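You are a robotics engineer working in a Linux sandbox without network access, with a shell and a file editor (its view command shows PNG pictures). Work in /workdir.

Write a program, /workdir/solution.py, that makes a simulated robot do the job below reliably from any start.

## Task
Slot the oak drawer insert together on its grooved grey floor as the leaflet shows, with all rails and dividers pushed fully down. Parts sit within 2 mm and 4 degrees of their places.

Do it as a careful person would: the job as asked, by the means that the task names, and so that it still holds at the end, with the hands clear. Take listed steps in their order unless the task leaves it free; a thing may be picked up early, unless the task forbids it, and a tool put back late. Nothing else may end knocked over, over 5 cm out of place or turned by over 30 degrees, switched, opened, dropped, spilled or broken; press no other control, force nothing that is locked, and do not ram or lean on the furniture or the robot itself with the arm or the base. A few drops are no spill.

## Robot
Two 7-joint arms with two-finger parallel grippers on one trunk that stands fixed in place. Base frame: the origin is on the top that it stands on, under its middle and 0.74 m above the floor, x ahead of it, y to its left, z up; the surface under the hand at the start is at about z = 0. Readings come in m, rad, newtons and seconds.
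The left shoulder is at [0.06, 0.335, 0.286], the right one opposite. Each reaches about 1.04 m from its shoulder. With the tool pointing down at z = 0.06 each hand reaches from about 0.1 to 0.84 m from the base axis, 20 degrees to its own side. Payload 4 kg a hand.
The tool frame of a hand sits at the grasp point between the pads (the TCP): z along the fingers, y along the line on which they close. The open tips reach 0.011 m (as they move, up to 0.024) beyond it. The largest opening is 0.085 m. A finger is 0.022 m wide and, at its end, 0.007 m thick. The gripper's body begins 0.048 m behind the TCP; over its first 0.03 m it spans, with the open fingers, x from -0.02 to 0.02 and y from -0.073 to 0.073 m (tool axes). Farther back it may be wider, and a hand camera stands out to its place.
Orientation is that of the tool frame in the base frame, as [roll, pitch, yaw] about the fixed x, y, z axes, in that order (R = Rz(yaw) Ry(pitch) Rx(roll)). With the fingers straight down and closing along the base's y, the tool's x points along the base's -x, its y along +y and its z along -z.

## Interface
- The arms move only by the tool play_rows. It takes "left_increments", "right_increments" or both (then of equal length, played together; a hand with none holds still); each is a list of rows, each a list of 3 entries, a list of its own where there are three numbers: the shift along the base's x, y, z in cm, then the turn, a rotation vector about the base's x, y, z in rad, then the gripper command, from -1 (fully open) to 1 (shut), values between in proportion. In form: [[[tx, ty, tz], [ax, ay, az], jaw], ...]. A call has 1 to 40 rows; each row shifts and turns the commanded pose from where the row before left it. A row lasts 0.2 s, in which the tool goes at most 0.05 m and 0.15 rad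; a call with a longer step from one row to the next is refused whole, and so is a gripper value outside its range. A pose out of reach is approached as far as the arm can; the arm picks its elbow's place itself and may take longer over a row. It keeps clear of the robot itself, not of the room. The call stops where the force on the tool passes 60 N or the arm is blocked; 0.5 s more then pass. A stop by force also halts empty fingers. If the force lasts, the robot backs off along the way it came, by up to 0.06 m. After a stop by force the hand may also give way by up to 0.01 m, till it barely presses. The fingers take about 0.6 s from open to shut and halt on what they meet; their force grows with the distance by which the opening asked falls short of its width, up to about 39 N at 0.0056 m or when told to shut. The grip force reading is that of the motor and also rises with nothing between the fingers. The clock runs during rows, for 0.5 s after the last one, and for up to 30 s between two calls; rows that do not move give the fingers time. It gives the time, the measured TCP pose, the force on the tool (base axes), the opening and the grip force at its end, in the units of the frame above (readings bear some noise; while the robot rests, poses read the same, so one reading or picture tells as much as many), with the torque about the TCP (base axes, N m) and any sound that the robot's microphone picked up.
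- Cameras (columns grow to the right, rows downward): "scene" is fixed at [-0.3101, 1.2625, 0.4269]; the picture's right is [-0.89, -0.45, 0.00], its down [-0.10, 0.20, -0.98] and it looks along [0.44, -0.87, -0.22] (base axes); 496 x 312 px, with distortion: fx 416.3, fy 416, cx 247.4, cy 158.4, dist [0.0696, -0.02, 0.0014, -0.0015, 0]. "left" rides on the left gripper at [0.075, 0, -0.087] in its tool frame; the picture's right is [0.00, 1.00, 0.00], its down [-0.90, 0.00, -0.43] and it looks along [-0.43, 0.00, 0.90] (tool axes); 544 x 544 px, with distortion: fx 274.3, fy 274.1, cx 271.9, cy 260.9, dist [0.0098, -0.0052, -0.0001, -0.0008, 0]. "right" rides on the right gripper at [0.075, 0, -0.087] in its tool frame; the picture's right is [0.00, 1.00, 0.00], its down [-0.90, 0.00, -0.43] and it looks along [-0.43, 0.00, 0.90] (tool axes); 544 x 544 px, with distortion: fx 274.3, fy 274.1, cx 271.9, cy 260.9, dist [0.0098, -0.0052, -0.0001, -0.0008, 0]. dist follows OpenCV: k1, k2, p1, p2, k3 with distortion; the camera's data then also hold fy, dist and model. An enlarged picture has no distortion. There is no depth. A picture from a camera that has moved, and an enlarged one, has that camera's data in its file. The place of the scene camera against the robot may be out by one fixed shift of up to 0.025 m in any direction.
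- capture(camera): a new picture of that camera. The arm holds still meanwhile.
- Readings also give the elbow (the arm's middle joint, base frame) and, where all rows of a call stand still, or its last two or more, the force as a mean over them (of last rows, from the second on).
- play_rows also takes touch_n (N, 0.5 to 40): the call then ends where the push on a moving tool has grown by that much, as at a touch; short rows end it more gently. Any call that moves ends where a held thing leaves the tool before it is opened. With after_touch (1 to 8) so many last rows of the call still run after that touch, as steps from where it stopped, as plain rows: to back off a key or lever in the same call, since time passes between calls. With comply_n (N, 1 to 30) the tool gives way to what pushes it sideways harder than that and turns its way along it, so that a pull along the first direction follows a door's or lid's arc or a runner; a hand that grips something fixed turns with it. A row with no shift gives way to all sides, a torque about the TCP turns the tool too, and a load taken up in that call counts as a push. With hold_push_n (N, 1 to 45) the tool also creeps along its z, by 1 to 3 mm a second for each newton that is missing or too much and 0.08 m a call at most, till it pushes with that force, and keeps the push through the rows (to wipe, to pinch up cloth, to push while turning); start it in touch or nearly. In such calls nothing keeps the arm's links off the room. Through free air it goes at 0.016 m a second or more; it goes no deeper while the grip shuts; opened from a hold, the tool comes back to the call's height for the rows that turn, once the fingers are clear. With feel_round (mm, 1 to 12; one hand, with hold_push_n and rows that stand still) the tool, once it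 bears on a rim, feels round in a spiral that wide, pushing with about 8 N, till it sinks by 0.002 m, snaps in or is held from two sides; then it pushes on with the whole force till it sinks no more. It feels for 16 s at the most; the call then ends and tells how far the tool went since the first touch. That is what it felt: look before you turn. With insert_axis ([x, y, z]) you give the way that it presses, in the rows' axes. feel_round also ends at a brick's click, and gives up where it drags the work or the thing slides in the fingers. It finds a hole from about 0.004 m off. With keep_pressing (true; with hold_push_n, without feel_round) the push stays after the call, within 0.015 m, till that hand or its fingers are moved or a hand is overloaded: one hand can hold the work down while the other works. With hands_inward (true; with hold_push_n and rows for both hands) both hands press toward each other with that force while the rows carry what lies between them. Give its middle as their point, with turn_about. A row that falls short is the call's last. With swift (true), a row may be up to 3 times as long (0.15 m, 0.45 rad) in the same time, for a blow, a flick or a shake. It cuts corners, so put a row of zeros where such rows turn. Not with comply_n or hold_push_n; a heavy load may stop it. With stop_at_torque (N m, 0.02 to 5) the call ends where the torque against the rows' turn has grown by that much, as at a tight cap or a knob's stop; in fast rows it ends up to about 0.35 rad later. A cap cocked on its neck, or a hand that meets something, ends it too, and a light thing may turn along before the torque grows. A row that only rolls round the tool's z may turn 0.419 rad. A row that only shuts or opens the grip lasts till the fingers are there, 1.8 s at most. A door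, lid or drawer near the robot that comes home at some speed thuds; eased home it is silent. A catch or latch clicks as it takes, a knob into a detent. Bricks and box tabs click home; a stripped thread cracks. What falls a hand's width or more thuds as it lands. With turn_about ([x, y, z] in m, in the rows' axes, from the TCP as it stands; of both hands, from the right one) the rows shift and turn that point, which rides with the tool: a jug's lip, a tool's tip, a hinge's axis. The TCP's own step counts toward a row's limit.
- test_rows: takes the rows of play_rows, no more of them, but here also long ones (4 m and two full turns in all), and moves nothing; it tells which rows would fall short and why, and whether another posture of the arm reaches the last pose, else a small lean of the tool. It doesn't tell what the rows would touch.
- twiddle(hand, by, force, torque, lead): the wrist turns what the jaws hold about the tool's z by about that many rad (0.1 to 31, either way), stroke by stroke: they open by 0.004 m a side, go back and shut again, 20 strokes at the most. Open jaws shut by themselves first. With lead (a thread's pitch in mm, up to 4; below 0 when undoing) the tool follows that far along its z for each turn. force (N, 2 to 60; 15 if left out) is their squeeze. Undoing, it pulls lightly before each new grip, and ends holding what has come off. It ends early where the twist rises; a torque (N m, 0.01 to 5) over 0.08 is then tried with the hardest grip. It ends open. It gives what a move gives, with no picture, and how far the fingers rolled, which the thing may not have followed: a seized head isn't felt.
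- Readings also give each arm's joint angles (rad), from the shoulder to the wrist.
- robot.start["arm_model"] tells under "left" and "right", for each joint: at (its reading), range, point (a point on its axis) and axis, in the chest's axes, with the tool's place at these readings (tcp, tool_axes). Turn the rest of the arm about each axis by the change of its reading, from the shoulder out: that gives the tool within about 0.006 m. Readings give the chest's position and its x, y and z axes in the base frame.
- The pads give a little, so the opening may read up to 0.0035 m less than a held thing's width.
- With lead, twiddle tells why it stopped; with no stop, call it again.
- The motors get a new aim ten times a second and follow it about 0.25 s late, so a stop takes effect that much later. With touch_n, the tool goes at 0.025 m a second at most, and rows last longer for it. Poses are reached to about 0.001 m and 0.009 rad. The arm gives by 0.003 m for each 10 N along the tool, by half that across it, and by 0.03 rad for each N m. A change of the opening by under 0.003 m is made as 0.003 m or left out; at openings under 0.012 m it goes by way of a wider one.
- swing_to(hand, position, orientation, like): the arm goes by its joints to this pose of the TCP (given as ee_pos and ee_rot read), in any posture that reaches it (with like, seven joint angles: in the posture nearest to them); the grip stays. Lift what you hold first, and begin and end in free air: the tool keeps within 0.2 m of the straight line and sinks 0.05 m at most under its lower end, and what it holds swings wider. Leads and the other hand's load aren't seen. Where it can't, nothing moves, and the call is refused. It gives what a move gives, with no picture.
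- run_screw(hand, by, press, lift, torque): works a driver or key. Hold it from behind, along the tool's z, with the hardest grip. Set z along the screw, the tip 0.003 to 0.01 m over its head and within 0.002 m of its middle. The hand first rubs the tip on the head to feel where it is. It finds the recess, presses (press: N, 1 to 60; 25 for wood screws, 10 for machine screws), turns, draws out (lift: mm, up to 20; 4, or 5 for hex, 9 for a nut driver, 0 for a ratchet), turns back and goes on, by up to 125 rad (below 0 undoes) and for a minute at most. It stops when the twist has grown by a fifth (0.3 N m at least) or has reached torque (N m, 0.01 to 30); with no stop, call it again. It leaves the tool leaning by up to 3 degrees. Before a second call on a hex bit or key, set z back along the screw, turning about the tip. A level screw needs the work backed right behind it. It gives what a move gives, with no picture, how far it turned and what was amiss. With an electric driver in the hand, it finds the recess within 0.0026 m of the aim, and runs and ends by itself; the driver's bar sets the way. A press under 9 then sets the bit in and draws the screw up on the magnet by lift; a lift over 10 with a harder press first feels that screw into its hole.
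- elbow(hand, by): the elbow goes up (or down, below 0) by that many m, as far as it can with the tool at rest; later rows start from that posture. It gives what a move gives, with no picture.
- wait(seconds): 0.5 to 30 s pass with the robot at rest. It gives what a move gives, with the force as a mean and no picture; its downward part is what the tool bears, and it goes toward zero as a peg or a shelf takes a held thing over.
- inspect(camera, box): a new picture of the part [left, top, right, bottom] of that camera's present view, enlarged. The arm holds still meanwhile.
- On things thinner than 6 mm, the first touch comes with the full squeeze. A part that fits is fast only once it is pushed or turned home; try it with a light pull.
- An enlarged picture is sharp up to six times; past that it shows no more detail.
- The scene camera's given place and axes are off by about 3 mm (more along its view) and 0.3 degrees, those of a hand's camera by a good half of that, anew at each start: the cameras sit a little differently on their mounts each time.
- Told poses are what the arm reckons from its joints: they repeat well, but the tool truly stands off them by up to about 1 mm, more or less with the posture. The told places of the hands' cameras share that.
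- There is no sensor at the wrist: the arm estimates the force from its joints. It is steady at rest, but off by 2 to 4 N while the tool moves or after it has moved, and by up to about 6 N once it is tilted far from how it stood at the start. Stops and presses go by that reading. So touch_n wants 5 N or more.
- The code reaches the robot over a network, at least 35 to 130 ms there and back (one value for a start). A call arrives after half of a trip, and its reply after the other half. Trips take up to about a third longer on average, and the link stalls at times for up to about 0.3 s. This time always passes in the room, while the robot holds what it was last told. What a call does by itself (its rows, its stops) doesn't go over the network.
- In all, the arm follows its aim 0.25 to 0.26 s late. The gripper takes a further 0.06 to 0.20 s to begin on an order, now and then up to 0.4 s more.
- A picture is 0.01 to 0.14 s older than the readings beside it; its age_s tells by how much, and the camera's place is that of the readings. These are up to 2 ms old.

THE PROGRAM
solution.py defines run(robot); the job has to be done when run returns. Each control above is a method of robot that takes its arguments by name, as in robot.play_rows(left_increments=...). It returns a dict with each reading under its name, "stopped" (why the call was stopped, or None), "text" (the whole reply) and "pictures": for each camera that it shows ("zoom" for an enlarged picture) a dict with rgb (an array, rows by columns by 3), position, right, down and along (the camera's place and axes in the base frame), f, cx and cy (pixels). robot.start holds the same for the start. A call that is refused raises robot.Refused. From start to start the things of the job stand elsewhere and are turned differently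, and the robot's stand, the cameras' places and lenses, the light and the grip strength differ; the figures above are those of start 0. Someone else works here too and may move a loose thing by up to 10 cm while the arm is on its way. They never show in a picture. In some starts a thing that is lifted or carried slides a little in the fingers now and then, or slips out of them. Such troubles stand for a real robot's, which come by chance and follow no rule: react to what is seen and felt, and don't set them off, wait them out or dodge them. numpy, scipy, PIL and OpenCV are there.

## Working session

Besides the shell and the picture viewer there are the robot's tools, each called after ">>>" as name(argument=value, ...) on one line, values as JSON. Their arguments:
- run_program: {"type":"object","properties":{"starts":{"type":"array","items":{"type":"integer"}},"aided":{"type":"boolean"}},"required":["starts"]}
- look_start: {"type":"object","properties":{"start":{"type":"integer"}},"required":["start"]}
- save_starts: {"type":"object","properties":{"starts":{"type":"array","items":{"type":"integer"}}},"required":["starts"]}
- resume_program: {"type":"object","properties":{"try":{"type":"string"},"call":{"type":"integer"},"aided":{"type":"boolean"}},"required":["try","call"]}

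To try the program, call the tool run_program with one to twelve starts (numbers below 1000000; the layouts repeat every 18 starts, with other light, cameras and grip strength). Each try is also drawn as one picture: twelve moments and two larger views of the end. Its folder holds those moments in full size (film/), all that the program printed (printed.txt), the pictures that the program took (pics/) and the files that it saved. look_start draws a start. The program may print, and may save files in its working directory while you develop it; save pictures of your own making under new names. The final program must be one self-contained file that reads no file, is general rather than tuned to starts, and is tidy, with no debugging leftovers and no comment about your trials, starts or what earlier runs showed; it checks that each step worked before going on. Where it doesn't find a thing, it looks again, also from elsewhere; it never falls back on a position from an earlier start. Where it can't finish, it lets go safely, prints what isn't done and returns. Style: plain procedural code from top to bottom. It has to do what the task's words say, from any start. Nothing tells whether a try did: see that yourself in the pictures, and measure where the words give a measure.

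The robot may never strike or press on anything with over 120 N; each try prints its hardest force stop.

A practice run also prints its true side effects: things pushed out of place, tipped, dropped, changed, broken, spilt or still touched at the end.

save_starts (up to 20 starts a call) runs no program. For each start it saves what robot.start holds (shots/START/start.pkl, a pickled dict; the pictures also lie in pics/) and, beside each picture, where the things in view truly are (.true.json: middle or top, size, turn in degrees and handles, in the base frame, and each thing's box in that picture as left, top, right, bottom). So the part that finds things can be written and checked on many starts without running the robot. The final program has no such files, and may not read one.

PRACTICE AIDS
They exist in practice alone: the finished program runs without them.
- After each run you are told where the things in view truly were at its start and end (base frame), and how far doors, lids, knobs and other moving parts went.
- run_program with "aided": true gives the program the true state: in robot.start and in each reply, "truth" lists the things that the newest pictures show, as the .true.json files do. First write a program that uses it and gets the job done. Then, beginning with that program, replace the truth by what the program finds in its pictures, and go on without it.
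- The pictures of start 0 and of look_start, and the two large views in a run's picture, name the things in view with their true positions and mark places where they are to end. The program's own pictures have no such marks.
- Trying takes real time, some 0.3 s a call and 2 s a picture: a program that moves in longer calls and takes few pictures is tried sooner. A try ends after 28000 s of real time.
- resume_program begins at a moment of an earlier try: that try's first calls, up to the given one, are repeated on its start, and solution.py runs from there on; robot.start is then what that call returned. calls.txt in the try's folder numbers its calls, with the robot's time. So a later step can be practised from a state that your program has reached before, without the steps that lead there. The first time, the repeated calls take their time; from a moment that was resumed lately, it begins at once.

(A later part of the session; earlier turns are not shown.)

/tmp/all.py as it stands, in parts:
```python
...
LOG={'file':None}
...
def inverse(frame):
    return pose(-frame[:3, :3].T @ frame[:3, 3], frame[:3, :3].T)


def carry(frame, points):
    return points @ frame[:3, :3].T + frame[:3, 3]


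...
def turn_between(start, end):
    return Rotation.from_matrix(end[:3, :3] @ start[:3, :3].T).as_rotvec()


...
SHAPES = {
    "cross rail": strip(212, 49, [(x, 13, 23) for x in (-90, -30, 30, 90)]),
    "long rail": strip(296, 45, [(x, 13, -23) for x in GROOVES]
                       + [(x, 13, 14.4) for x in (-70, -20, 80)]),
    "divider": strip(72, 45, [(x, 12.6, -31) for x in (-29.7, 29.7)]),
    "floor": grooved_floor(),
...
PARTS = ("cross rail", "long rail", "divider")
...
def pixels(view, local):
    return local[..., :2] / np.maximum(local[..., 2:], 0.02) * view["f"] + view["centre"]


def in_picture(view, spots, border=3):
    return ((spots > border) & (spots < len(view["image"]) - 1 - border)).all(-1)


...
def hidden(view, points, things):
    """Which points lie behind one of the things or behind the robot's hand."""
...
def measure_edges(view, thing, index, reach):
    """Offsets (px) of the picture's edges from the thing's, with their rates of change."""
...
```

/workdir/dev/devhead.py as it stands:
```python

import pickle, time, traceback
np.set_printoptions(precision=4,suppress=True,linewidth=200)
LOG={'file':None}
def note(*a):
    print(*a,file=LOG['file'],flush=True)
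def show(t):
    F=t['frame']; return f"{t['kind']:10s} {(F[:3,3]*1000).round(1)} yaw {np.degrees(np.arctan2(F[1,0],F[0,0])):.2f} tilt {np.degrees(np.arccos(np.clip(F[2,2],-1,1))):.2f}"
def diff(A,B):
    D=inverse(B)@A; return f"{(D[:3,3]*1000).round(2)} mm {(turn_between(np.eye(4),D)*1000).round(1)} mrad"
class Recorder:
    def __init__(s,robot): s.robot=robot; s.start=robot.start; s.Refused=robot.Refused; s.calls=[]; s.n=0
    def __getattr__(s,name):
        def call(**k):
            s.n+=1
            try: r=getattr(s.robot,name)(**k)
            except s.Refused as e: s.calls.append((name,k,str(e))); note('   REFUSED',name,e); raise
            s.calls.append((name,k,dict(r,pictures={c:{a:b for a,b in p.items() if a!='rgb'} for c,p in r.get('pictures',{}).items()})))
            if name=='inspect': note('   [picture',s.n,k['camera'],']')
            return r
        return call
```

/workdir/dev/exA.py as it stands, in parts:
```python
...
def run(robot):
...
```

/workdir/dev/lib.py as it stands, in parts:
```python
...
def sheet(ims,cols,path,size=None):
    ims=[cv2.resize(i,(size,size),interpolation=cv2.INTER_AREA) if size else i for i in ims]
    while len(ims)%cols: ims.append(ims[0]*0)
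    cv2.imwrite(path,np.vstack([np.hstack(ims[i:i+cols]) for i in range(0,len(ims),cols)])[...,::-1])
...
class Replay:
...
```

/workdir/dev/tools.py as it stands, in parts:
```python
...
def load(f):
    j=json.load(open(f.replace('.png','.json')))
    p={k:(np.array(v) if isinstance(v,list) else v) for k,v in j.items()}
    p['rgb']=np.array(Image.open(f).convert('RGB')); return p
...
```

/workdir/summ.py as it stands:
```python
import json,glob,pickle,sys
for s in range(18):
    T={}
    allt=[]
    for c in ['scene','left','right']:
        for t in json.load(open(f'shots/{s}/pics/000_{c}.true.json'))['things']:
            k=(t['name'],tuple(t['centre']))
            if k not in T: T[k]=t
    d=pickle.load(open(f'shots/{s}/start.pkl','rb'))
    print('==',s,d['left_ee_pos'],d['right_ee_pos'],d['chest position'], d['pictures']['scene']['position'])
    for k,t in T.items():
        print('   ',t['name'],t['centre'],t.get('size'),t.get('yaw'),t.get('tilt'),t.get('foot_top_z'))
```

View /workdir/start0/pics/000_scene.png

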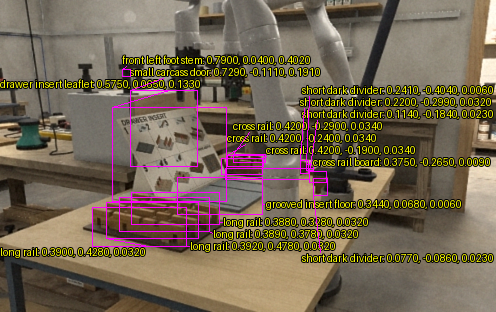

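```bash
cd /workdir; grep -v "travel\|picture\|placed" runs/009_start6/log.txt | cut -c1-230 | sed -n 14,150p; python3 summ.py | sed -n '/== 15/,$p'
```

```text
divider    [ 418.4 -322.4   32.3] yaw 109.32 tilt 0.29 [0.87 1.41]
divider    [ 511.8 -302.7   31.9] yaw 81.13 tilt 0.26 [0.96 0.83]
===== cross rail [ 506.1 -145.6   33.8] yaw -0.79 tilt 0.21 right 0.5550937199524689 0.009200259676574656
hover: part moved [-0.12  0.19 -0.18] mm [-0.3  0.3 -0.1] mrad for hand [-0.89 -0.01 -0.11] mm [ 1.5  1.5 -0.6] mrad (np.float64(0.9175317490557153), np.float64(0.5466406542785724))
at grasp [-0.21  0.42 -0.04] mm [ 0.6  4.2 -5.5] mrad [0.7 0.2 0.2]
closed 0.012 34.5 [ 0.3 -0.3  0. ] [ 0.78 -0.3  -0.14] mm [-1.5  4.2 -4.4] mrad
in hand [ 0.63  0.17 -0.74] mm [ 0.   0.6 -0.6] mrad [0.87 0.36] floor [0.35 0.23 0.17] mm [ 0.6 -1.8  0.2] mrad [0.95 1.27] off [ 1.52  0.86 78.61] mm [-0.3  0.  -6.8] mrad
above [ 0.07  0.29 -0.21] mm [-2.5 -0.  -2.2] mrad [ 0.8 -1.1 -1.7]
in hand [ 0.32 -0.52 -1.12] mm [ 0.2  5.5 -0.2] mrad [0.89 0.35] floor [0.05 0.39 0.55] mm [ 0.6 -0.8  0.1] mrad [0.95 0.61] off [-0.09 -0.77  9.33] mm [-1.3  4.9  2.6] mrad
above [-0.21  0.57 -0.43] mm [-1.3 -4.9 -2.6] mrad [ 0.4 -0.5 -1.4]
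   stopped right stopped in row 5 (right hand): the force on the tool changed by as much as was asked; the commanded pose now lies on the row's line, as far along as t
touch [0.25 0.05 0.97] mm [-0.3  2.1  4.4] mrad [0.6 0.3 0.3] [-0.16 -0.17  0.14]
press [0.31 0.12 0.97] mm [-0.3  4.1  4.4] mrad [-1.5 -1.   8.6] [-0.29  0.    0.05]
press [0.31 0.12 0.97] mm [-1.3  5.1  4.4] mrad [-2.8 -2.5 14.1] [-0.28 -0.09  0.12]
eased [0.31 0.12 1.07] mm [-1.4  5.1  6.4] mrad [-1.1 -0.6  6.5]
===== cross rail [ 505.2 -195.6   33.7] yaw 179.20 tilt 0.14 right 0.5392650358881016 0.009211377177194124
hover: part moved [-0.36 -0.09 -0.03] mm [ 0.3 -0.6  0.1] mrad for hand [ 0.37 -0.46 -0.19] mm [-1.8 -1.4 -0.4] mrad (np.float64(0.9251277378682096), np.float64(0.5464357253480547))
at grasp [-0.25 -0.15 -0.03] mm [-6.4 -0.8 -4.4] mrad [ 0.8 -0.1  2. ]
closed 0.012 34.9 [ 0.9 -0.4  2.2] [-0.15 -0.15  0.07] mm [-6.4  1.2 -4.4] mrad
in hand [-0.36 -0.01 -0.11] mm [ 0.1 -0.3  0. ] mrad [0.92 0.34] floor [0.21 0.31 0.34] mm [ 0.1 -0.7 -0.6] mrad [0.96 1.3 ] off [-0.76  0.43 78.69] mm [ 1.6  2.8 -8.4] mrad
above [0.31 0.78 0.01] mm [-1.4 -0.2 -0.6] mrad [ 0.6 -1.  -0.6]
in hand [-0.12  0.27 -0.49] mm [ 0.3 -0.9 -0.4] mrad [0.89 0.34] floor [-0.02  0.45  0.58] mm [-0.1 -0.8 -0.3] mrad [0.95 1.07] off [-0.22  0.86  9.37] mm [ 1.7 -1.  -0.2] mrad
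above [ 0.28 -0.52 -0.17] mm [-1.7 -1.   0.2] mrad [ 0.6 -0.9 -1. ]
touch [ 0.11 -0.11  1.13] mm [-1.7 -1.   0.2] mrad [ 0.7 -0.6  3.9] [0.06 0.11 0.27]
press [ 0.03 -0.04  1.13] mm [ 0.3 -1.   0.2] mrad [-0.8 -3.1  9.9] [-0.01  0.14  0.26]
press [0.09 0.03 1.23] mm [ 0.3 -1.   0.2] mrad [-2.  -5.3 15. ] [ 0.26 -0.12  0.29]
eased [ 0.11 -0.11  1.23] mm [-1.7  1.   0.2] mrad [-0.2 -1.9  9.7]
===== cross rail [ 504.5 -245.6   33.5] yaw 179.21 tilt 0.09 right 0.5168878716738766 -0.003897898169779264
hover: part moved [-0.18 -0.01 -0.08] mm [-0.1 -0.3  0.1] mrad for hand [ 0.23 -0.17  0.05] mm [-0.4 -1.4 -0.1] mrad (np.float64(0.9216596019896277), np.float64(0.5468840948978877))
   stopped right stopped in row 1 (right hand): the force on the tool changed by as much as was asked; the commanded pose now lies on the row's line, as far along as t
at grasp [ 0.66 -1.94 -9.06] mm [-0.5  4.5  5.1] mrad [ 0.3 -0.1  2.9]
closed 0.012 35.1 [ 0.  -0.3  1.1] [-0.43 -1.23 -8.86] mm [-0.5  4.5  5.1] mrad
in hand [0.87 0.87 0.  ] mm [-0.  -1.8  1.8] mrad [0.51 0.34] floor [-0.09  0.22 -0.13] mm [ 1.2  1.4 -0.9] mrad [0.97 0.69] off [ 1.16  0.37 79.97] mm [ 0.3 -2.5  3.6] mrad
above [ 0.33  0.72 -2.57] mm [ 1.7 -4.5 -3.6] mrad [-1.  -3.1  6.1]
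in hand [ 1.23  0.99 -1.03] mm [-0.1 -2.9  2.9] mrad [0.54 0.34] floor [-0.08  0.04  0.28] mm [-0.7 -0.5 -1.1] mrad [0.94 0.48] off [ 0.33  0.75 10.89] mm [ 0.2 -7.6  4.9] mrad
above [-0.54 -0.21  0.92] mm [-1.2  3.4  3.1] mrad [-0.2 -2.3  4.5]
   stopped right stopped in row 2 (right hand): the force on the tool changed by as much as was asked; the commanded pose now lies on the row's line, as far along as t
touch [-0.79 -0.24 -8.88] mm [-1.   2.4  4.1] mrad [0.7 0.1 1.2] [-0.01  0.12  0.07]
press [ 0.13 -0.24 -8.98] mm [-0.   3.4  3.1] mrad [-0.7 -2.4  6.2] [ 0.15 -0.04  0.  ]
press [ 0.13 -0.24 -8.98] mm [-0.   4.4  3.1] mrad [-1.1 -4.  12.9] [-0.24  0.27  0.02]
eased [ 0.13 -0.24 -8.88] mm [-0.   3.4  3.1] mrad [-0.7 -1.7  5.6]
===== long rail  [404.  478.5  31.9] yaw 2.07 tilt 0.04 left 0.28228414374185407 0.005421091222896211
hover: part moved [ 0.15  0.1  -0.05] mm [-0.   0.3  0.5] mrad for hand [ 0.38 -0.95 -0.58] mm [-1.   0.4  0.1] mrad (np.float64(0.9014817187999241), np.float64(0.5836870424845113))
at grasp [ 0.32 -0.02  0.25] mm [-0.1 -3.9 -0.4] mrad [-0.7  1.2  1.1]
closed 0.012 34.7 [-0.1  1.6  1.3] [ 0.22 -0.03  0.15] mm [-0.1 -4.9 -0.4] mrad
in hand [-0.93 -1.17 -0.52] mm [ 0.  -1.2  2.3] mrad [0.78 0.32] floor [ 0.47 -1.26  0.35] mm [-0.9  0.1 -5.4] mrad [0.82 0.75] off [-1.41 -0.1  77.64] mm [ 0.4 -1.2  7.5] mrad
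above [ 0.39 -0.04 -0.24] mm [-2.5  0.8 -2.5] mrad [ 0.1  1.5 -1.3]
in hand [-0.63 -0.92 -0.81] mm [-0.  -2.7  1.5] mrad [0.82 0.32] floor [ 0.45 -1.2   0.54] mm [-0.6 -0.  -6. ] mrad [0.83 0.73] off [-0.09  0.2  50.74] mm [ 2.1 -0.5  2.2] mrad
above [ 0.12  0.03 -0.14] mm [-2.1 -0.5 -2.2] mrad [-0.1  1.1 -1.7]
touch [-0.02  0.02  1.16] mm [ 4.  -0.5  6.8] mrad [0.9 0.4 0.8] [0.03 0.5  0.09]
press [-0.08 -0.06  1.16] mm [4.  0.5 4.8] mrad [ 0.1  2.1 10.2] [0.03 0.46 0.06]
press [-0.07 -0.2   1.26] mm [5.  4.5 4.8] mrad [-0.9  3.5 17.6] [-0.02  0.44  0.06]
eased [-0.15 -0.13  1.26] mm [5.  4.5 4.8] mrad [0.2 1.7 7.9]
===== long rail  [402.2 528.5  32. ] yaw 2.07 tilt 0.15 left 0.2716144467972107 0.01799999999999999
hover: part moved [ 0.15  0.04 -0.08] mm [-0.   0.2  0.1] mrad for hand [ 0.45 -1.05 -0.49] mm [-1.6  0.8 -0. ] mrad (np.float64(0.8490901151515912), np.float64(0.5636779022879387))
at grasp [-0.19 -0.3   0.48] mm [ 2.6 -2.4 -2.4] mrad [0.1 1.3 1.2]
closed 0.012 35.3 [0.2 1.4 0.9] [-0.09 -0.2   0.58] mm [ 2.6 -2.4 -2.4] mrad
in hand [ 0.38 -1.35 -1.08] mm [ 0.1 -1.5  1.4] mrad [0.71 0.32] floor [ 0.7  -1.43  0.33] mm [ 0.5  0.6 -5. ] mrad [0.75 0.71] off [ 0.01 -0.09 77.48] mm [ 2.2 -9.   4.1] mrad
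above [-0.17  0.14 -0.38] mm [-5.2  0.   2.9] mrad [ 0.4  1.2 -1.9]
in hand [ 0.74 -1.22 -1.79] mm [ 0.2 -4.4  1.7] mrad [0.77 0.32] floor [ 0.81 -1.48  0.09] mm [ 0.2  0.4 -5.6] mrad [0.76 0.66] off [ 0.43  0.47 50.9 ] mm [ 5.5 -2.7 -2. ] mrad
above [-0.23  0.32 -0.  ] mm [3.7 5.4 2. ] mrad [-0.2  1.9 -2.2]
   stopped left stopped in row 19 (left hand): the force on the tool changed by as much as was asked; the commanded pose now lies on the row's line, as far along as t
touch [-0.5   0.15 -0.3 ] mm [ 3.7  0.3 -7. ] mrad [-1.2  1.1  0.5] [-0.3  -0.17  0.06]
press [-0.43  0.23 -0.2 ] mm [ 3.7  0.3 -7. ] mrad [-1.8  2.   7.7] [-0.09  0.05  0.02]
press [-0.5   0.15 -0.2 ] mm [ 1.7  0.3 -7. ] mrad [-2.8  3.2 15.7] [-0.04  0.16  0.02]
eased [-0.43  0.23 -0.2 ] mm [ 3.7  0.3 -7. ] mrad [-1.4  1.7  5.3]
===== long rail  [405.8 428.5  31.8] yaw 2.09 tilt 0.13 left 0.2632887385339604 0.009140934492367041
hover: part moved [ 0.12  0.03 -0.02] mm [-0.1 -0.2 -0.5] mrad for hand [ 0.52 -0.12 -0.41] mm [-0.5 -1.7 -1.1] mrad (np.float64(0.9064163844410548), np.float64(0.588423892603069))
at grasp [-0.79  0.55  0.23] mm [0.6 5.6 4.4] mrad [ 0.1  0.3 -0.5]
closed 0.012 35.3 [ 0.5  0.  -0.4] [-0.89  0.74  0.23] mm [0.6 7.6 2.4] mrad
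in hand [ 0.94  0.08 -1.76] mm [0.  1.1 0.2] mrad [0.67 0.31] floor [ 0.58 -0.24  0.56] mm [-0.2 -0.1 -5.6] mrad [0.72 0.53] off [-0.86  0.4  76.16] mm [0.8 6.3 3.9] mrad
above [0.1  0.25 0.63] mm [1.8 3.7 3.1] mrad [ 0.3  1.  -0.6]
in hand [ 0.58  0.13 -2.5 ] mm [0.1 3.7 1. ] mrad [0.79 0.34] floor [ 0.28 -0.1   0.7 ] mm [-0.1  0.1 -5.8] mrad [0.73 0.49] off [ 0.14 -0.29 49.49] mm [ 1.7 -1.2 -2. ] mrad
above [ 0.18 -0.65 -0.98] mm [0.5 0.2 2. ] mrad [ 0.2  0.7 -1. ]
   stopped left stopped in row 19 (left hand): the force on the tool changed by as much as was asked; the commanded pose now lies on the row's line, as far along as t
touch [ 0.04 -0.66 -0.78] mm [-3.5  1.2 -3. ] mrad [ 0.2 -0.4 -0.2] [ 0.09 -0.03  0.2 ]
press [ 0.04 -0.66 -0.78] mm [-3.5  0.2 -1. ] mrad [-0.4  2.3 10.2] [0.12 0.22 0.1 ]
press [ 0.04 -0.66 -0.68] mm [-4.5 -1.8 -3. ] mrad [-1.4  4.  17.6] [0.04 0.11 0.09]
eased [-0.04 -0.6  -0.68] mm [-3.5 -0.8 -1. ] mrad [-0.2  1.5  4.6]
===== long rail  [407.7 378.6  31.7] yaw 2.10 tilt 0.14 left 0.09559328326582639 0.01800000000000002
hover: part moved [ 0.11 -0.18 -0.  ] mm [-0.   0.2 -0.3] mrad for hand [ 0.51 -0.22 -0.1 ] mm [-0.5 -2.  -1.7] mrad (np.float64(0.8788511929767), np.float64(0.5891487170162184))
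at grasp [-0.34 -0.2   0.35] mm [-1.2  0.7 -4.2] mrad [ 0.4  0.4 -0.6]
closed 0.012 35.0 [ 0.5  0.1 -0.5] [-0.54 -0.1   0.35] mm [-1.2  0.7 -4.2] mrad
in hand [ 0.34 -0.33  0.35] mm [-0.  -2.5  0.1] mrad [0.74 0.32] floor [ 0.24 -0.54 -0.03] mm [-0.1 -0.2 -4.6] mrad [0.67 0.38] off [ 0.04  0.53 79.26] mm [-1.6  0.9 -6.1] mrad
above [ 0.28  0.8  -0.16] mm [-1.6 -0.8 -2.9] mrad [ 0.2 -0.1 -1.5]
in hand [ 0.78 -0.2   0.38] mm [-0.1 -3.9  0.1] mrad [0.8  0.33] floor [-0.22 -0.64 -0.13] mm [ 0.1 -0.2 -3. ] mrad [0.71 0.34] off [ 1.03 -0.59 51.29] mm [-1.8 -0.5  1.3] mrad
above [-0.49 -0.42 -0.09] mm [-1.8 -0.5  0.7] mrad [-0.2 -0.2 -1.4]
   stopped left stopped in row 12 (left hand): the force on the tool changed by as much as was asked; the commanded pose now lies on the row's line, as far along as t
touch [ -0.56  -0.43 -21.89] mm [-1.8  1.5  0.7] mrad [-0.3  1.7 -0.3] [-0.18  0.13  0.09]
press [ -0.14  -0.39 -21.39] mm [-0.8  1.5  0.7] mrad [-1.7  2.8  4.5] [-0.18  0.16  0.09]
press [  0.36  -0.14 -15.59] mm [-1.8  3.5  0.7] mrad [-2.5  3.1 -1.8] [-0.28 -0.05  0.2 ]
eased [ -0.35  -0.34 -19.29] mm [-1.8  5.5  0.7] mrad [-1.9  2.6 -2.5]
===== divider    [ 511.8 -302.7   31.9] yaw 81.13 tilt 0.26 right 0.43622749743164835 0.004111081336310829
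hover: part moved [ 0.71  0.42 -0.11] mm [-0.1  0.  -6.8] mrad for hand [ 1.16  0.93 -0.36] mm [ 1.  -2.  -7.1] mrad (np.float64(0.8023118881344511), np.float64(0.1772837916439406))
at grasp [-0.02 -0.5   0.33] mm [-1.5 -0.3  1.8] mrad [ 1.2 -0.8  0. ]
closed 0.012 34.5 [ 1.3 -0.8  0.3] [-0.02 -0.5   0.13] mm [-1.5 -0.3  1.8] mrad
in hand [-0.01 -0.2   0.3 ] mm [0.  2.4 0.4] mrad [0.83 0.13] floor [ 0.38 -0.    0.62] mm [ 0.3 -1.7 -4.7] mrad [0.88 0.45] off [ 0.77 -0.64 79.17] mm [-0.2 -3.  10.1] mrad
above [-0.26  0.56  0.13] mm [ 1.8 -6.  -3.1] mrad [ 1.1 -0.2 -0.1]
in hand [0.15 0.17 0.24] mm [-0.   4.5  0.8] mrad [0.83 0.14] floor [ 0.5  -0.    0.11] mm [ 0.3 -0.2 -3.7] mrad [0.78 0.22] off [-0.34 -0.23 51.21] mm [3.3 8.2 2.5] mrad
above [ 0.12 -0.78 -0.31] mm [3.2 0.8 6.5] mrad [ 0.4 -0.6  0.4]
   stopped right stopped in row 19 (right hand): the force on the tool changed by as much as was asked; the commanded pose now lies on the row's line, as far along as 
touch [ 0.03 -0.58 -0.21] mm [-5.9  2.8 -0.4] mrad [ 1.1 -1.   1.2] [0.1  0.26 0.18]
press [ 0.1  -0.5  -0.21] mm [-3.9  2.8 -0.5] mrad [ 1.  -1.7  6. ] [0.   0.35 0.2 ]
press [ 0.31 -0.56 -0.11] mm [-3.9  4.8 -0.4] mrad [-0.9 -3.6 15.6] [-0.07  0.46  0.19]
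eased [ 0.46 -0.54 -0.11] mm [-3.9  4.8 -0.4] mrad [ 0.2 -1.6  6.1]
===== divider    [ 418.4 -322.4   32.3] yaw 109.32 tilt 0.29 right 0.3180540215810511 0.012999999999999966
hover: part moved [-0.01  0.2  -0.03] mm [-0.   0.1 -0.6] mrad for hand [ 0.76  0.78 -0.15] mm [ 1.1 -0.3 -0.5] mrad (np.float64(0.9367526268010524), np.float64(0.17331858629851615))
at grasp [0.57 0.19 0.7 ] mm [2.6 1.3 4. ] mrad [-0.3  0.   0.7]
closed 0.012 34.8 [-0.1 -0.3  0.8] [ 0.29 -0.23  0.5 ] mm [2.6 1.3 4. ] mrad
in hand [-0.95  1.33  0.22] mm [-0.   0.7  0.6] mrad [0.88 0.13] floor [ 0.37 -1.13  0.61] mm [ 0.  -0.8 -6.1] mrad [0.75 0.86] off [-0.36  0.53 78.86] mm [ 4.5 -1.3  4.7] mrad
above [ 0.38  0.63 -0.36] mm [0.7 0.7 4.3] mrad [ 1.1 -0.1  0.5]
in hand [-0.82  0.74  0.03] mm [-0.   1.6  1.6] mrad [0.84 0.13] floor [-0.16 -1.14  0.25] mm [-0.5 -0.2 -2.9] mrad [0.77 0.71] off [-0.06 -0.31 51.45] mm [-1.2  1.1 -6.6] mrad
above [-0.15  0.   -0.65] mm [ 1.2  1.1 -2.4] mrad [ 1.1 -0.6 -0.1]
   stopped right stopped in row 19 (right hand): the force on the tool changed by as much as was asked; the commanded pose now lies on the row's line, as far along as 
touch [-0.48  0.69 -0.15] mm [ 1.2  1.1 -2.4] mrad [ 0.  -0.7  0.6] [0.09 0.01 0.13]
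press [-0.42  0.76 -0.05] mm [ 3.2  4.1 -2.4] mrad [-1.3 -2.3  6. ] [0.12 0.03 0.15]
press [-0.28  0.77 -0.05] mm [ 3.2  6.1 -2.4] mrad [-2.7 -3.9 11.3] [0.11 0.04 0.15]
eased [-0.2   0.71 -0.05] mm [ 1.2  6.1 -0.4] mrad [-1.  -1.8  4.2]
===== divider    [ 210.6 -125.6   22.5] yaw 163.85 tilt 0.44 right 0.05919392764586995 0.013000000000000024
hover: part moved [-0.22  0.65 -0.03] mm [-0.1  0.   2.4] mrad for hand [ 0.29 -0.02  0.67] mm [-0.6 -0.5  0.6] mrad (np.float64(0.9537405703299987), np.float64(0.17317034872412432))
at grasp [ 0.06 -0.58 -0.05] mm [ 2.2  2.6 -0.3] mrad [ 0.9 -0.1 -1. ]
closed 0.012 35.2 [ 0.9 -0.2 -1. ] [-0.04 -0.55 -0.15] mm [ 2.2  2.6 -0.3] mrad
in hand [-0.4  -0.11 -0.67] mm [ 0.  -1.1  0. ] mrad [0.81 0.14] floor [ 0.31 -1.48  0.52] mm [-0.2  0.6 -6.2] mrad [0.79 0.61] off [ 0.44  0.26 78.88] mm [-0.8  3.7  9.1] mrad
above [-0.58  0.54  0.72] mm [ 2.  -4.3  2.9] mrad [0.8 0.1 0.6]
in hand [ 0.08 -0.02 -0.46] mm [ 0.  -2.4  0.4] mrad [0.81 0.12] floor [ 0.31 -1.48  0.64] mm [-0.   1.8 -3.4] mrad [0.82 0.55] off [ 1.22  0.69 50.34] mm [-3.2 -5.4 -5.2] mrad
above [ 0.52 -0.67 -0.14] mm [-5.   2.6  3.2] mrad [ 1.7 -0.3  0. ]
   stopped right stopped in row 10 (right hand): the force on the tool changed by as much as was asked; the commanded pose now lies on the row's line, as far along as 
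touch [  0.54  -0.05 -29.44] mm [-5.   2.6 -5.8] mrad [ 0.2 -1.3  0.4] [-0.04  0.15  0.19]
press [  0.85  -0.31 -29.44] mm [-4.   0.6 -4.8] mrad [-0.5 -2.7  5.3] [-0.17  0.17  0.18]
press [  0.77  -0.25 -29.34] mm [-2.   2.6 -4.8] mrad [-2.  -5.4 11.9] [-0.07  0.09  0.18]
eased [  0.85  -0.31 -29.24] mm [-4.  -0.4 -4.8] mrad [-0.5 -2.8  3.9]
===== divider    [ 271.5 -201.8   22.8] yaw 81.77 tilt 0.28 right 0.04696564832731909 0.006550631366056537
hover: part moved [-0.16  0.44 -0.01] mm [-0.1 -0.1  1.5] mrad for hand [0.49 0.07 0.23] mm [ 0.3 -3.5  1.3] mrad (np.float64(0.9161560522425124), np.float64(0.1731184960466664))
at grasp [-0.64 -0.86  0.29] mm [5.  4.9 0.5] mrad [0.5 0.3 0.6]
closed 0.012 34.6 [ 0.4 -0.1  0.9] [ 0.15 -0.27  0.09] mm [3.  4.9 0.6] mrad
in hand [-1.77  0.04  0.31] mm [0.  0.8 0.3] mrad [0.73 0.12] floor [0.61 0.   0.05] mm [ 1.  -1.1 -3. ] mrad [0.86 0.41] off [-0.6  -0.71 81.09] mm [1.9 1.8 0.8] mrad
above [-1.35 -1.1   0.11] mm [-0.3 -1.8  0.2] mrad [ 1.3  0.1 -1.2]
== 15 [0.5324, 0.5141, 0.2429] [0.4568, -0.0548, 0.2595] [-0.0001, 0.0, 0.286] [-0.3026 -0.702   1.5705]
    grooved insert floor [0.304, 0.163, 0.006] [0.3, 0.224, 0.012] -87.0 0 [0.0, 0.012]
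    cross rail [0.42, -0.14, 0.034] [0.212, 0.012, 0.049] 0.0 0 [0.009, 0.058]
    cross rail [0.42, -0.19, 0.034] [0.212, 0.012, 0.049] 0.0 0 [0.009, 0.058]
    cross rail [0.42, -0.24, 0.034] [0.212, 0.012, 0.049] 0.0 0 [0.009, 0.058]
    long rail [0.368, 0.531, 0.032] [0.296, 0.012, 0.045] 4.0 0 [0.009, 0.054]
    long rail [0.371, 0.481, 0.032] [0.296, 0.012, 0.045] 4.0 0 [0.009, 0.054]
    long rail [0.311, 0.589, 0.006] [0.296, 0.012, 0.045] 2.0 90 [0.0, 0.012]
    long rail [0.378, 0.381, 0.032] [0.296, 0.012, 0.045] 4.0 0 [0.009, 0.054]
    short dark divider [0.191, -0.033, 0.023] [0.072, 0.012, 0.045] 18.0 0 [0.0, 0.045]
    short dark divider [0.263, -0.117, 0.032] [0.072, 0.012, 0.045] 164.0 0 [0.009, 0.054]
    short dark divider [0.368, -0.343, 0.023] [0.072, 0.012, 0.045] 178.0 0 [0.0, 0.045]
    short dark divider [0.184, -0.204, 0.006] [0.072, 0.012, 0.045] -115.0 90 [0.0, 0.012]
    drawer insert leaflet [0.575, 0.115, 0.133] [0.42, 0.193, 0.265] -90.0 0 [0.0, 0.265]
    small carcass door [0.729, -0.061, 0.191] None None None None
    long rail board [0.373, 0.456, 0.009] [0.21, 0.32, 0.017] -86.0 0 [0.0, 0.017]
    cross rail board [0.375, -0.215, 0.009] [0.21, 0.32, 0.017] -90.0 0 [0.0, 0.017]
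== 16 [0.5201, 0.2854, 0.2628] [0.5353, -0.0957, 0.255] [-0.0002, 0.0, 0.2859] [-0.3525  0.7714  1.2335]
    grooved insert floor [0.327, 0.111, 0.006] [0.3, 0.224, 0.012] -96.0 0 [0.0, 0.012]
    cross rail [0.447, -0.219, 0.034] [0.212, 0.012, 0.049] 11.0 0 [0.009, 0.058]
    cross rail [0.456, -0.268, 0.034] [0.212, 0.012, 0.049] 11.0 0 [0.009, 0.058]
    cross rail [0.466, -0.317, 0.034] [0.212, 0.012, 0.049] 11.0 0 [0.009, 0.058]
    long rail [0.437, 0.553, 0.011] [0.296, 0.012, 0.045] -166.0 95 [0.0, 0.022]
    long rail [0.386, 0.428, 0.032] [0.296, 0.012, 0.045] 1.0 0 [0.009, 0.054]
    long rail [0.387, 0.378, 0.032] [0.296, 0.012, 0.045] 1.0 0 [0.009, 0.054]
    long rail [0.388, 0.328, 0.032] [0.296, 0.012, 0.045] 1.0 0 [0.009, 0.054]
    short dark divider [0.136, -0.21, 0.023] [0.072, 0.012, 0.045] 6.0 0 [0.0, 0.045]
    short dark divider [0.209, -0.054, 0.023] [0.072, 0.012, 0.045] -62.0 0 [0.0, 0.045]
    short dark divider [0.527, -0.385, 0.032] [0.072, 0.012, 0.045] -72.0 0 [0.009, 0.054]
    short dark divider [0.385, -0.387, 0.032] [0.072, 0.012, 0.045] 36.0 0 [0.009, 0.054]
    small carcass door [0.729, -0.111, 0.191] None None None None
    drawer insert leaflet [0.576, 0.063, 0.133] [0.42, 0.193, 0.265] -88.0 0 [0.0, 0.265]
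    long rail board [0.387, 0.403, 0.009] [0.21, 0.32, 0.017] -89.0 0 [0.0, 0.017]
    front left foot stem [0.79, 0.04, 0.402] None None None None
== 17 [0.3723, 0.2685, 0.3293] [0.4436, -0.1209, 0.3077] [-0.0001, 0.0, 0.2857] [-0.1521  0.6303  0.9177]
    grooved insert floor [0.253, 0.118, 0.006] [0.3, 0.224, 0.012] -167.0 0 [0.0, 0.012]
    cross rail [0.424, -0.202, 0.034] [0.212, 0.012, 0.049] 2.0 0 [0.009, 0.058]
    cross rail [0.426, -0.252, 0.034] [0.212, 0.012, 0.049] 2.0 0 [0.009, 0.058]
    cross rail [0.428, -0.302, 0.034] [0.212, 0.012, 0.049] 2.0 0 [0.009, 0.058]
    long rail [0.408, 0.52, 0.03] [0.296, 0.012, 0.045] -150.0 4 [0.0, 0.059]
    long rail [0.375, 0.42, 0.032] [0.296, 0.012, 0.045] 0.0 0 [0.009, 0.054]
    long rail [0.45, 0.391, 0.032] [0.296, 0.012, 0.045] 0.0 0 [0.009, 0.054]
    long rail [0.375, 0.32, 0.032] [0.296, 0.012, 0.045] 0.0 0 [0.009, 0.054]
    short dark divider [0.225, -0.234, 0.032] [0.072, 0.012, 0.045] -153.0 0 [0.009, 0.054]
    short dark divider [0.203, -0.089, 0.023] [0.072, 0.012, 0.045] 24.0 0 [0.0, 0.045]
    short dark divider [0.482, -0.378, 0.032] [0.072, 0.012, 0.045] 172.0 0 [0.009, 0.054]
    short dark divider [0.296, -0.364, 0.032] [0.072, 0.012, 0.045] -118.0 0 [0.009, 0.054]
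    small carcass door [0.729, -0.111, 0.191] None None None None
    drawer insert leaflet [0.575, 0.065, 0.133] [0.42, 0.193, 0.265] -90.0 0 [0.0, 0.265]
    cross rail board [0.382, -0.278, 0.009] [0.21, 0.32, 0.017] -88.0 0 [0.0, 0.017]
    long rail board [0.375, 0.395, 0.009] [0.21, 0.32, 0.017] -90.0 0 [0.0, 0.017]
```

```bash
cd /workdir; cat dev/t3.py dev/t4.py; ls runs/009_start6 runs/009_start6/pics | head -70; grep -n "picture" runs/009_start6/log.txt | head -60 | tr '\n' ' '
```

```text
exec(open('/workdir/dev/lib.py').read())
import sys
def compare(things,truth):
    for t in truth:
        k=NAMES.get(t['name'],'leaflet' if 'leaflet' in t['name'] else None)
        if k is None: continue
        c=np.array(t['centre'])
        if 'rack' in k: c[2]=0
        if k=='leaflet': c=c*[1,1,0]-[0.0965,0,0]
        m=[x for x in things if x['kind']==k]
        if not m: print('   MISSING',k); continue
        x=min(m,key=lambda x:np.linalg.norm(x['frame'][:3,3]-c)); F=x['frame']
        e=(F[:3,3]-c)*1000; yaw=np.degrees(np.arctan2(F[1,0],F[0,0])); tilt=np.degrees(np.arccos(np.clip(F[2,2],-1,1)))
        dy=(yaw-t['yaw']-(90 if 'rack' in k else 0)+180)%360-180
        if k in('divider','cross rail','long rack'): dy=(dy+90)%180-90
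        bad=np.linalg.norm(e)>(3 if k!='leaflet' else 12) or abs(dy)>2 or (k!='leaflet' and abs(tilt-t['tilt'])>3)
        if bad or VERB: print('   BAD' if bad else '   ok ',k,c,e,'dyaw %.1f tilt %.1f/%d'%(dy,tilt,t['tilt']),np.round(match(views,x,things),2))
VERB=len(sys.argv)==2
for s in map(int,sys.argv[1:]):
    d,views,truth=survey_of(s); views=views[:12]; t0=time.time()
    for v in views: edge_maps(v); segments(v)
    t1=time.time(); things=[]; mounts={h:np.eye(4) for h in HANDS}
    for k in ('floor','cross rack','long rack'):
        t=find_fixture(views,k,things)
        if t: things.append(t)
    fit(views,things,reaches=(8,8,6,6,4,4,3,2,1.5,1),slack=VIEW_GIVE,mounts=mounts)
    if VERB: print([(mounts[h][:3,3]*1000,turn_between(np.eye(4),mounts[h])*1000) for h in HANDS],[round(float(match([v],things[0])[0]),2) for v in views])
    things.append(find_fixture(views,'leaflet',things)); stand=thing_of('stand',things[-1]['frame'])
    t2=time.time()
    things+=find_parts(views,{'cross rail':3,'long rail':4,'divider':4},things+[stand])
    fit(views,things,reaches=(2,1.5,1),slack=VIEW_GIVE,mounts=mounts)
    print('start',s,'times %.1f %.1f %.1f'%(t1-t0,t2-t1,time.time()-t2)); compare(things,truth)
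    for t in things:
        if t['kind'] in PARTS and min(np.linalg.norm(t['frame'][:3,3]-x['centre']) for x in truth)>0.005: print('   FALSE',show(t),np.array([match([v],t,things) for v in views]).T.round(2))
    sheet([draw(views[i],things) for i in (0,1,2,4,6,9)],3,'/tmp/m.png')
exec(open('/workdir/dev/lib.py').read()); exec(open('/workdir/dev/exA.py').read())
LOG['file']=open('/tmp/log.txt','w')
R=Replay('/workdir/runs/009_start6')
pics=sorted(glob.glob('/workdir/runs/009_start6/pics/*_zoom.png')); print(len(pics))
ims=[]; ofit=fit
def fit(views,things,others=(),reaches=(4,3,2,1.5,1,1),slack=None,mounts=None):
    ofit(views,things,others,reaches,slack,mounts)
    if len(views)==1 and len(reaches)==8: ims.append(draw(views[0],things,2))
try: run(R)
except Done as e: print(e)
print(len(ims)); sheet([ims[i][:800,144:944] for i in (1,7,9,19)],2,'/tmp/m.png')
runs/009_start6:
calls.pkl
calls.txt
film
film.png
log.txt
pics
printed.txt
solution.py

runs/009_start6/pics:
000_left.json
000_left.png
000_right.json
000_right.png
000_scene.json
000_scene.png
006_zoom.json
006_zoom.png
009_zoom.json
009_zoom.png
011_zoom.json
011_zoom.png
014_zoom.json
014_zoom.png
016_zoom.json
016_zoom.png
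019_zoom.json
019_zoom.png
023_zoom.json
023_zoom.png
025_zoom.json
025_zoom.png
028_zoom.json
028_zoom.png
030_zoom.json
030_zoom.png
033_zoom.json
033_zoom.png
035_zoom.json
035_zoom.png
039_zoom.json
039_zoom.png
046_zoom.json
046_zoom.png
049_zoom.json
049_zoom.png
060_zoom.json
060_zoom.png
067_zoom.json
067_zoom.png
069_zoom.json
069_zoom.png
080_zoom.json
080_zoom.png
087_zoom.json
087_zoom.png
089_zoom.json
089_zoom.png
102_zoom.json
102_zoom.png
109_zoom.json
109_zoom.png
111_zoom.json
111_zoom.png
122_zoom.json
122_zoom.png
129_zoom.json
129_zoom.png
131_zoom.json
3:   [picture 5 right ] 5:   [picture 7 right ] 7:   [picture 9 right ] 9:   [picture 11 right ] 11:   [picture 13 right ] 13:   [picture 15 right ] 16:   [picture 18 left ] 18:   [picture 20 left ] 20:   [picture 22 left ] 22:   [picture 24 left ] 24:   [picture 26 left ] 26:   [picture 28 left ] 45:   [picture 31 right ] 50:   [picture 37 right ] 53:   [picture 39 right ] 63:   [picture 48 right ] 68:   [picture 54 right ] 72:   [picture 56 right ] 82:   [picture 65 right ] 88:   [picture 71 right ] 93:   [picture 73 right ] 106:   [picture 83 left ] 111:   [picture 89 left ] 117:   [picture 91 left ] 129:   [picture 100 left ] 134:   [picture 106 left ] 141:   [picture 108 left ] 155:   [picture 117 left ] 160:   [picture 123 left ] 168:   [picture 125 left ] 183:   [picture 134 left ] 188:   [picture 140 left ] 197:   [picture 142 left ] 214:   [picture 152 right ] 219:   [picture 158 right ] 229:   [picture 160 right ] 246:   [picture 169 right ] 251:   [picture 175 right ] 262:   [picture 177 right ] 280:   [picture 186 right ] 285:   [picture 192 right ] 297:   [picture 194 right ] 316:   [picture 203 right ] 321:   [picture 209 right ] 334:   [picture 211 right ] 352:   [picture 220 right ] 
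```

```bash
cd /workdir; cat > dev/t5.py <<'EOF'
exec(open('/workdir/dev/lib.py').read()); exec(open('/workdir/dev/exA.py').read())
LOG['file']=open('/tmp/log.txt','w')
data=[]; ofit=fit
def slim(t): return {k:v for k,v in t.items() if k in('kind','frame','give')}
def fit(views,things,others=(),reaches=(4,3,2,1.5,1,1),slack=None,mounts=None):
    ofit(views,things,others,reaches,slack,mounts)
    if len(views)==1 and len(reaches) in(8,6) and 'told' in views[0] and len(things)>1: data.append((len(reaches),views[0],[slim(t) for t in things]))
for s in (6,3):
    try: run(Replay(f'/workdir/runs/009_start{s}'))
    except Done as e: print(e)
pickle.dump(data,open('/tmp/inhand.pkl','wb')); print(len(data))
EOF
python3 dev/t5.py
cat > /tmp/a.py <<'EOF'
exec(open('/workdir/dev/lib.py').read())
data=pickle.load(open('/tmp/inhand.pkl','rb'))
D=[d for d in data if d[0]==8]
ims=[]
for i in (1,7,15):
    _,v,T=D[i]; im=np.clip(v['image']*(150/np.percentile(v['image'],90)*1.3),0,255).astype(np.uint8)
    ims.append(cv2.resize(im[100:400,197:347],None,fx=3,fy=3,interpolation=cv2.INTER_CUBIC))
sheet(ims,3,'/tmp/m.png')
EOF
python3 /tmp/a.py
```

```text
63
```

View /tmp/m.png

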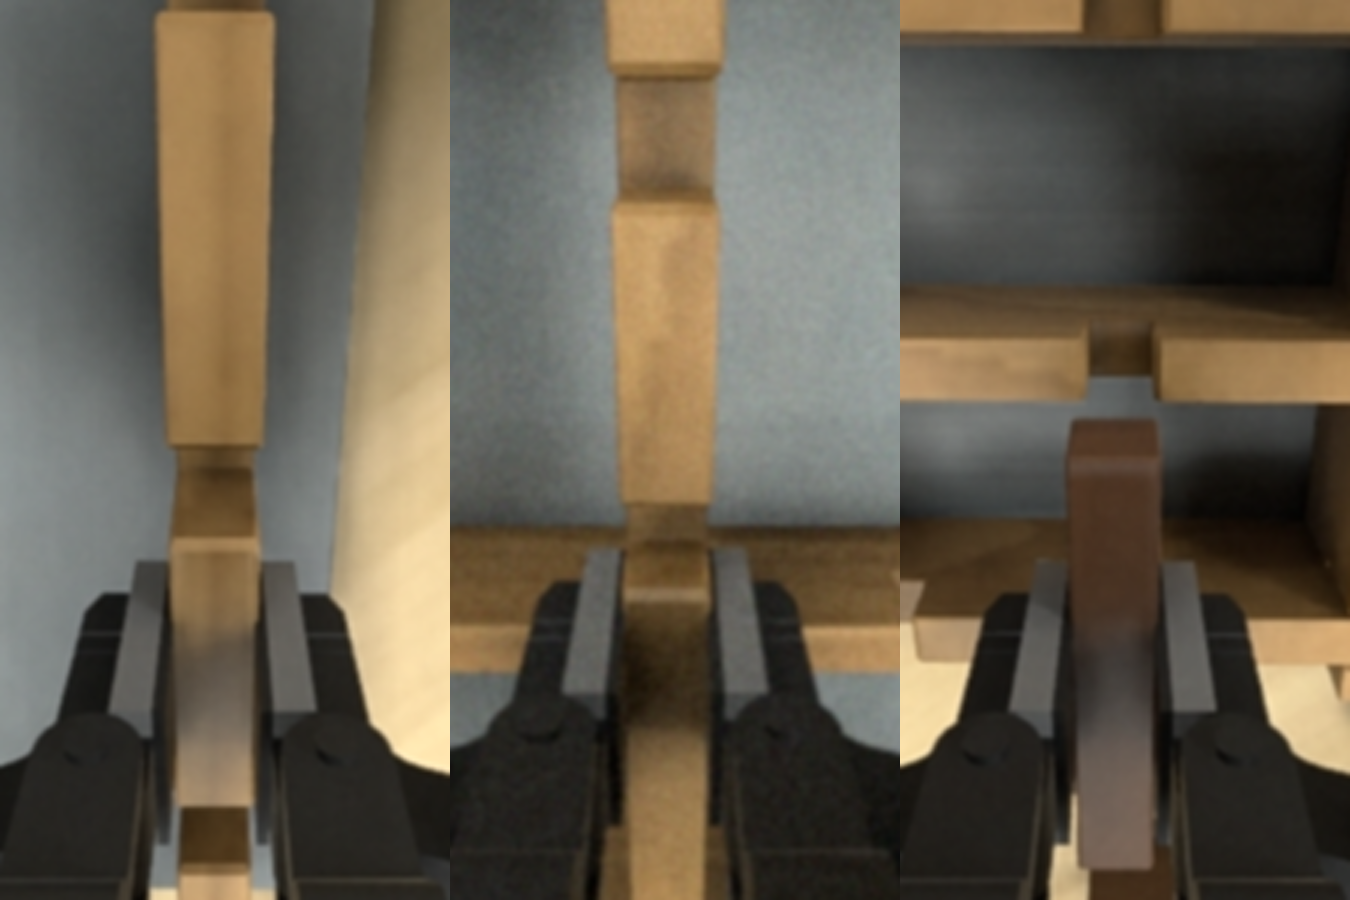

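```bash
cd /workdir; cat > /tmp/a.py <<'EOF'
exec(open('/workdir/dev/lib.py').read())
import copy
data=pickle.load(open('/tmp/inhand.pkl','rb'))
def variant(kind,cham,rnd,dup=True):
    sh=copy.deepcopy(SHAPES[kind]); e=sh['fine']; e['probe']=e['point']+0.0001*e['faces'].sum(1)
    half=sh['half']
    if kind in PARTS:
        if kind!='divider' and cham:
            m=(e['along'][:,1]>0.5)&(np.abs(e['point'][:,2])>half[2]-1e-4)&(np.abs(e['point'][:,0])<half[0]-1e-3)
            if dup:
                new={k:v[m].copy() for k,v in e.items()}
                e['point'][m]-=cham*e['faces'][m,0]; new['point']-=cham*new['faces'][:,1]
                e['length'][m]/=2; new['length']/=2
                for k in e: e[k]=np.concatenate([e[k],new[k]])
            else: e['point'][m]-=cham*e['faces'][m].sum(1)
        e['point']-=rnd*e['faces'].sum(1)*e['convex'][:,None]
    return sh
def seen_edges(view, thing, others):
    edges = thing["shape"]["fine"]
    points = carry(thing["frame"], edges.get('probe',edges["point"] + 0.0001 * edges["faces"].sum(1)))
    local = carry(inverse(view["frame"]), points)
    index = np.flatnonzero(in_picture(view, pixels(view, local), 6) & (local[:, 2] > 0.03))
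    return index[~hidden(view, points[index], [thing] + [o for o in others if o is not thing])]
def shares(view,thing,others):
    i=seen_edges(view,thing,others); f=measure_edges(view,thing,i,1.2); g=f['clear']*np.exp(-.5*(f['offset']/1.2)**2)
    a=thing['shape']['fine']['along'][i,0]>0.5
    return [(g*f['length'])[m].sum()/max(f['length'][m].sum(),1e-6) for m in (a,~a)]+[f['length'][~a].sum()]
for name,args in (('plain',(0,0)),('dup',(0.001,0)),('half',(0.0005,0,False)),('half+rnd',(0.0004,0.00015,False)),('dup+rnd',(0.001,0.00015)),('half+rnd3',(0.0003,0.0003,False))):
    S={k:variant(k,*args) for k in SHAPES}
    R={}
    for n,v,T in data:
        if n!=8: continue
        th=[dict(t,shape=S[t['kind']]) for t in T]; F=th[0]['frame']
        fit([v],th[:1],[],(3,2,1.5,1,1))
        d=inverse(F)@th[0]['frame']
        R.setdefault(th[0]['kind'],[]).append(np.r_[d[:3,3]*1000,turn_between(np.eye(4),d)[1]*1000,shares(v,th[0],[])])
    print(name)
    for k,r in R.items(): print('   ',k,np.median(r,0),np.std(r,0),np.min(r,0)[4:])
EOF
python3 /tmp/a.py
```

```text
plain
    cross rail [-0.     0.    -0.003 -0.014  0.901  0.848  0.148] [0.038 0.054 0.158 1.406 0.124 0.141 0.004] [0.565 0.455 0.139]
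    long rail [ 0.008 -0.     0.004 -0.901  0.847  0.71   0.103] [0.026 0.017 0.338 1.398 0.052 0.052 0.007] [0.741 0.618 0.089]
    divider [ 0.011  0.005 -0.038 -0.074  0.774  0.884  0.047] [0.109 0.032 0.108 1.563 0.044 0.047 0.   ] [0.676 0.762 0.047]
dup
    cross rail [-0.065 -0.009  0.922  1.248  0.911  0.818  0.148] [0.216 0.055 0.549 2.835 0.12  0.156 0.004] [0.57  0.371 0.139]
    long rail [ 0.078 -0.011  0.561  0.693  0.859  0.66   0.103] [0.115 0.026 0.816 1.529 0.052 0.114 0.007] [0.734 0.457 0.089]
    divider [ 0.011  0.005 -0.038 -0.074  0.774  0.884  0.047] [0.109 0.032 0.108 1.563 0.044 0.047 0.   ] [0.676 0.762 0.047]
half
    cross rail [-0.191  0.012  0.381  0.279  0.905  0.755  0.148] [0.437 0.056 0.283 2.198 0.122 0.121 0.004] [0.566 0.426 0.139]
    long rail [-0.347  0.004 -0.317 -1.019  0.856  0.625  0.101] [0.198 0.023 0.408 2.254 0.062 0.027 0.006] [0.689 0.586 0.089]
    divider [ 0.011  0.005 -0.038 -0.074  0.774  0.884  0.047] [0.109 0.032 0.108 1.563 0.044 0.047 0.   ] [0.676 0.762 0.047]
half+rnd
    cross rail [-0.137  0.001  0.575 -0.012  0.884  0.754  0.148] [0.408 0.056 0.503 3.056 0.101 0.112 0.004] [0.594 0.444 0.139]
    long rail [-0.283  0.038  0.671 -1.087  0.841  0.651  0.101] [0.176 0.06  0.754 1.776 0.051 0.03  0.006] [0.726 0.612 0.09 ]
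    divider [ 0.067 -0.001  0.529 -0.466  0.801  0.889  0.047] [0.349 0.083 0.159 1.574 0.049 0.047 0.   ] [0.694 0.774 0.047]
dup+rnd
    cross rail [0.015 0.003 1.148 0.157 0.9   0.781 0.148] [0.261 0.077 0.76  1.541 0.094 0.119 0.004] [0.599 0.396 0.139]
    long rail [-0.026  0.007  1.234 -0.615  0.848  0.654  0.101] [0.077 0.048 0.392 2.146 0.048 0.06  0.006] [0.747 0.596 0.09 ]
    divider [ 0.067 -0.001  0.529 -0.466  0.801  0.889  0.047] [0.349 0.083 0.159 1.574 0.049 0.047 0.   ] [0.694 0.774 0.047]
half+rnd3
    cross rail [-0.069 -0.048  0.512 -0.574  0.734  0.716  0.148] [0.38  0.196 0.79  2.592 0.057 0.08  0.004] [0.639 0.487 0.139]
    long rail [-0.114  0.059  1.888 -3.163  0.797  0.672  0.101] [0.139 0.134 0.81  2.766 0.066 0.04  0.005] [0.671 0.604 0.09 ]
    divider [ 0.233 -0.017  0.953 -0.425  0.801  0.863  0.047] [0.586 0.166 0.183 1.56  0.051 0.059 0.   ] [0.716 0.753 0.047]
```

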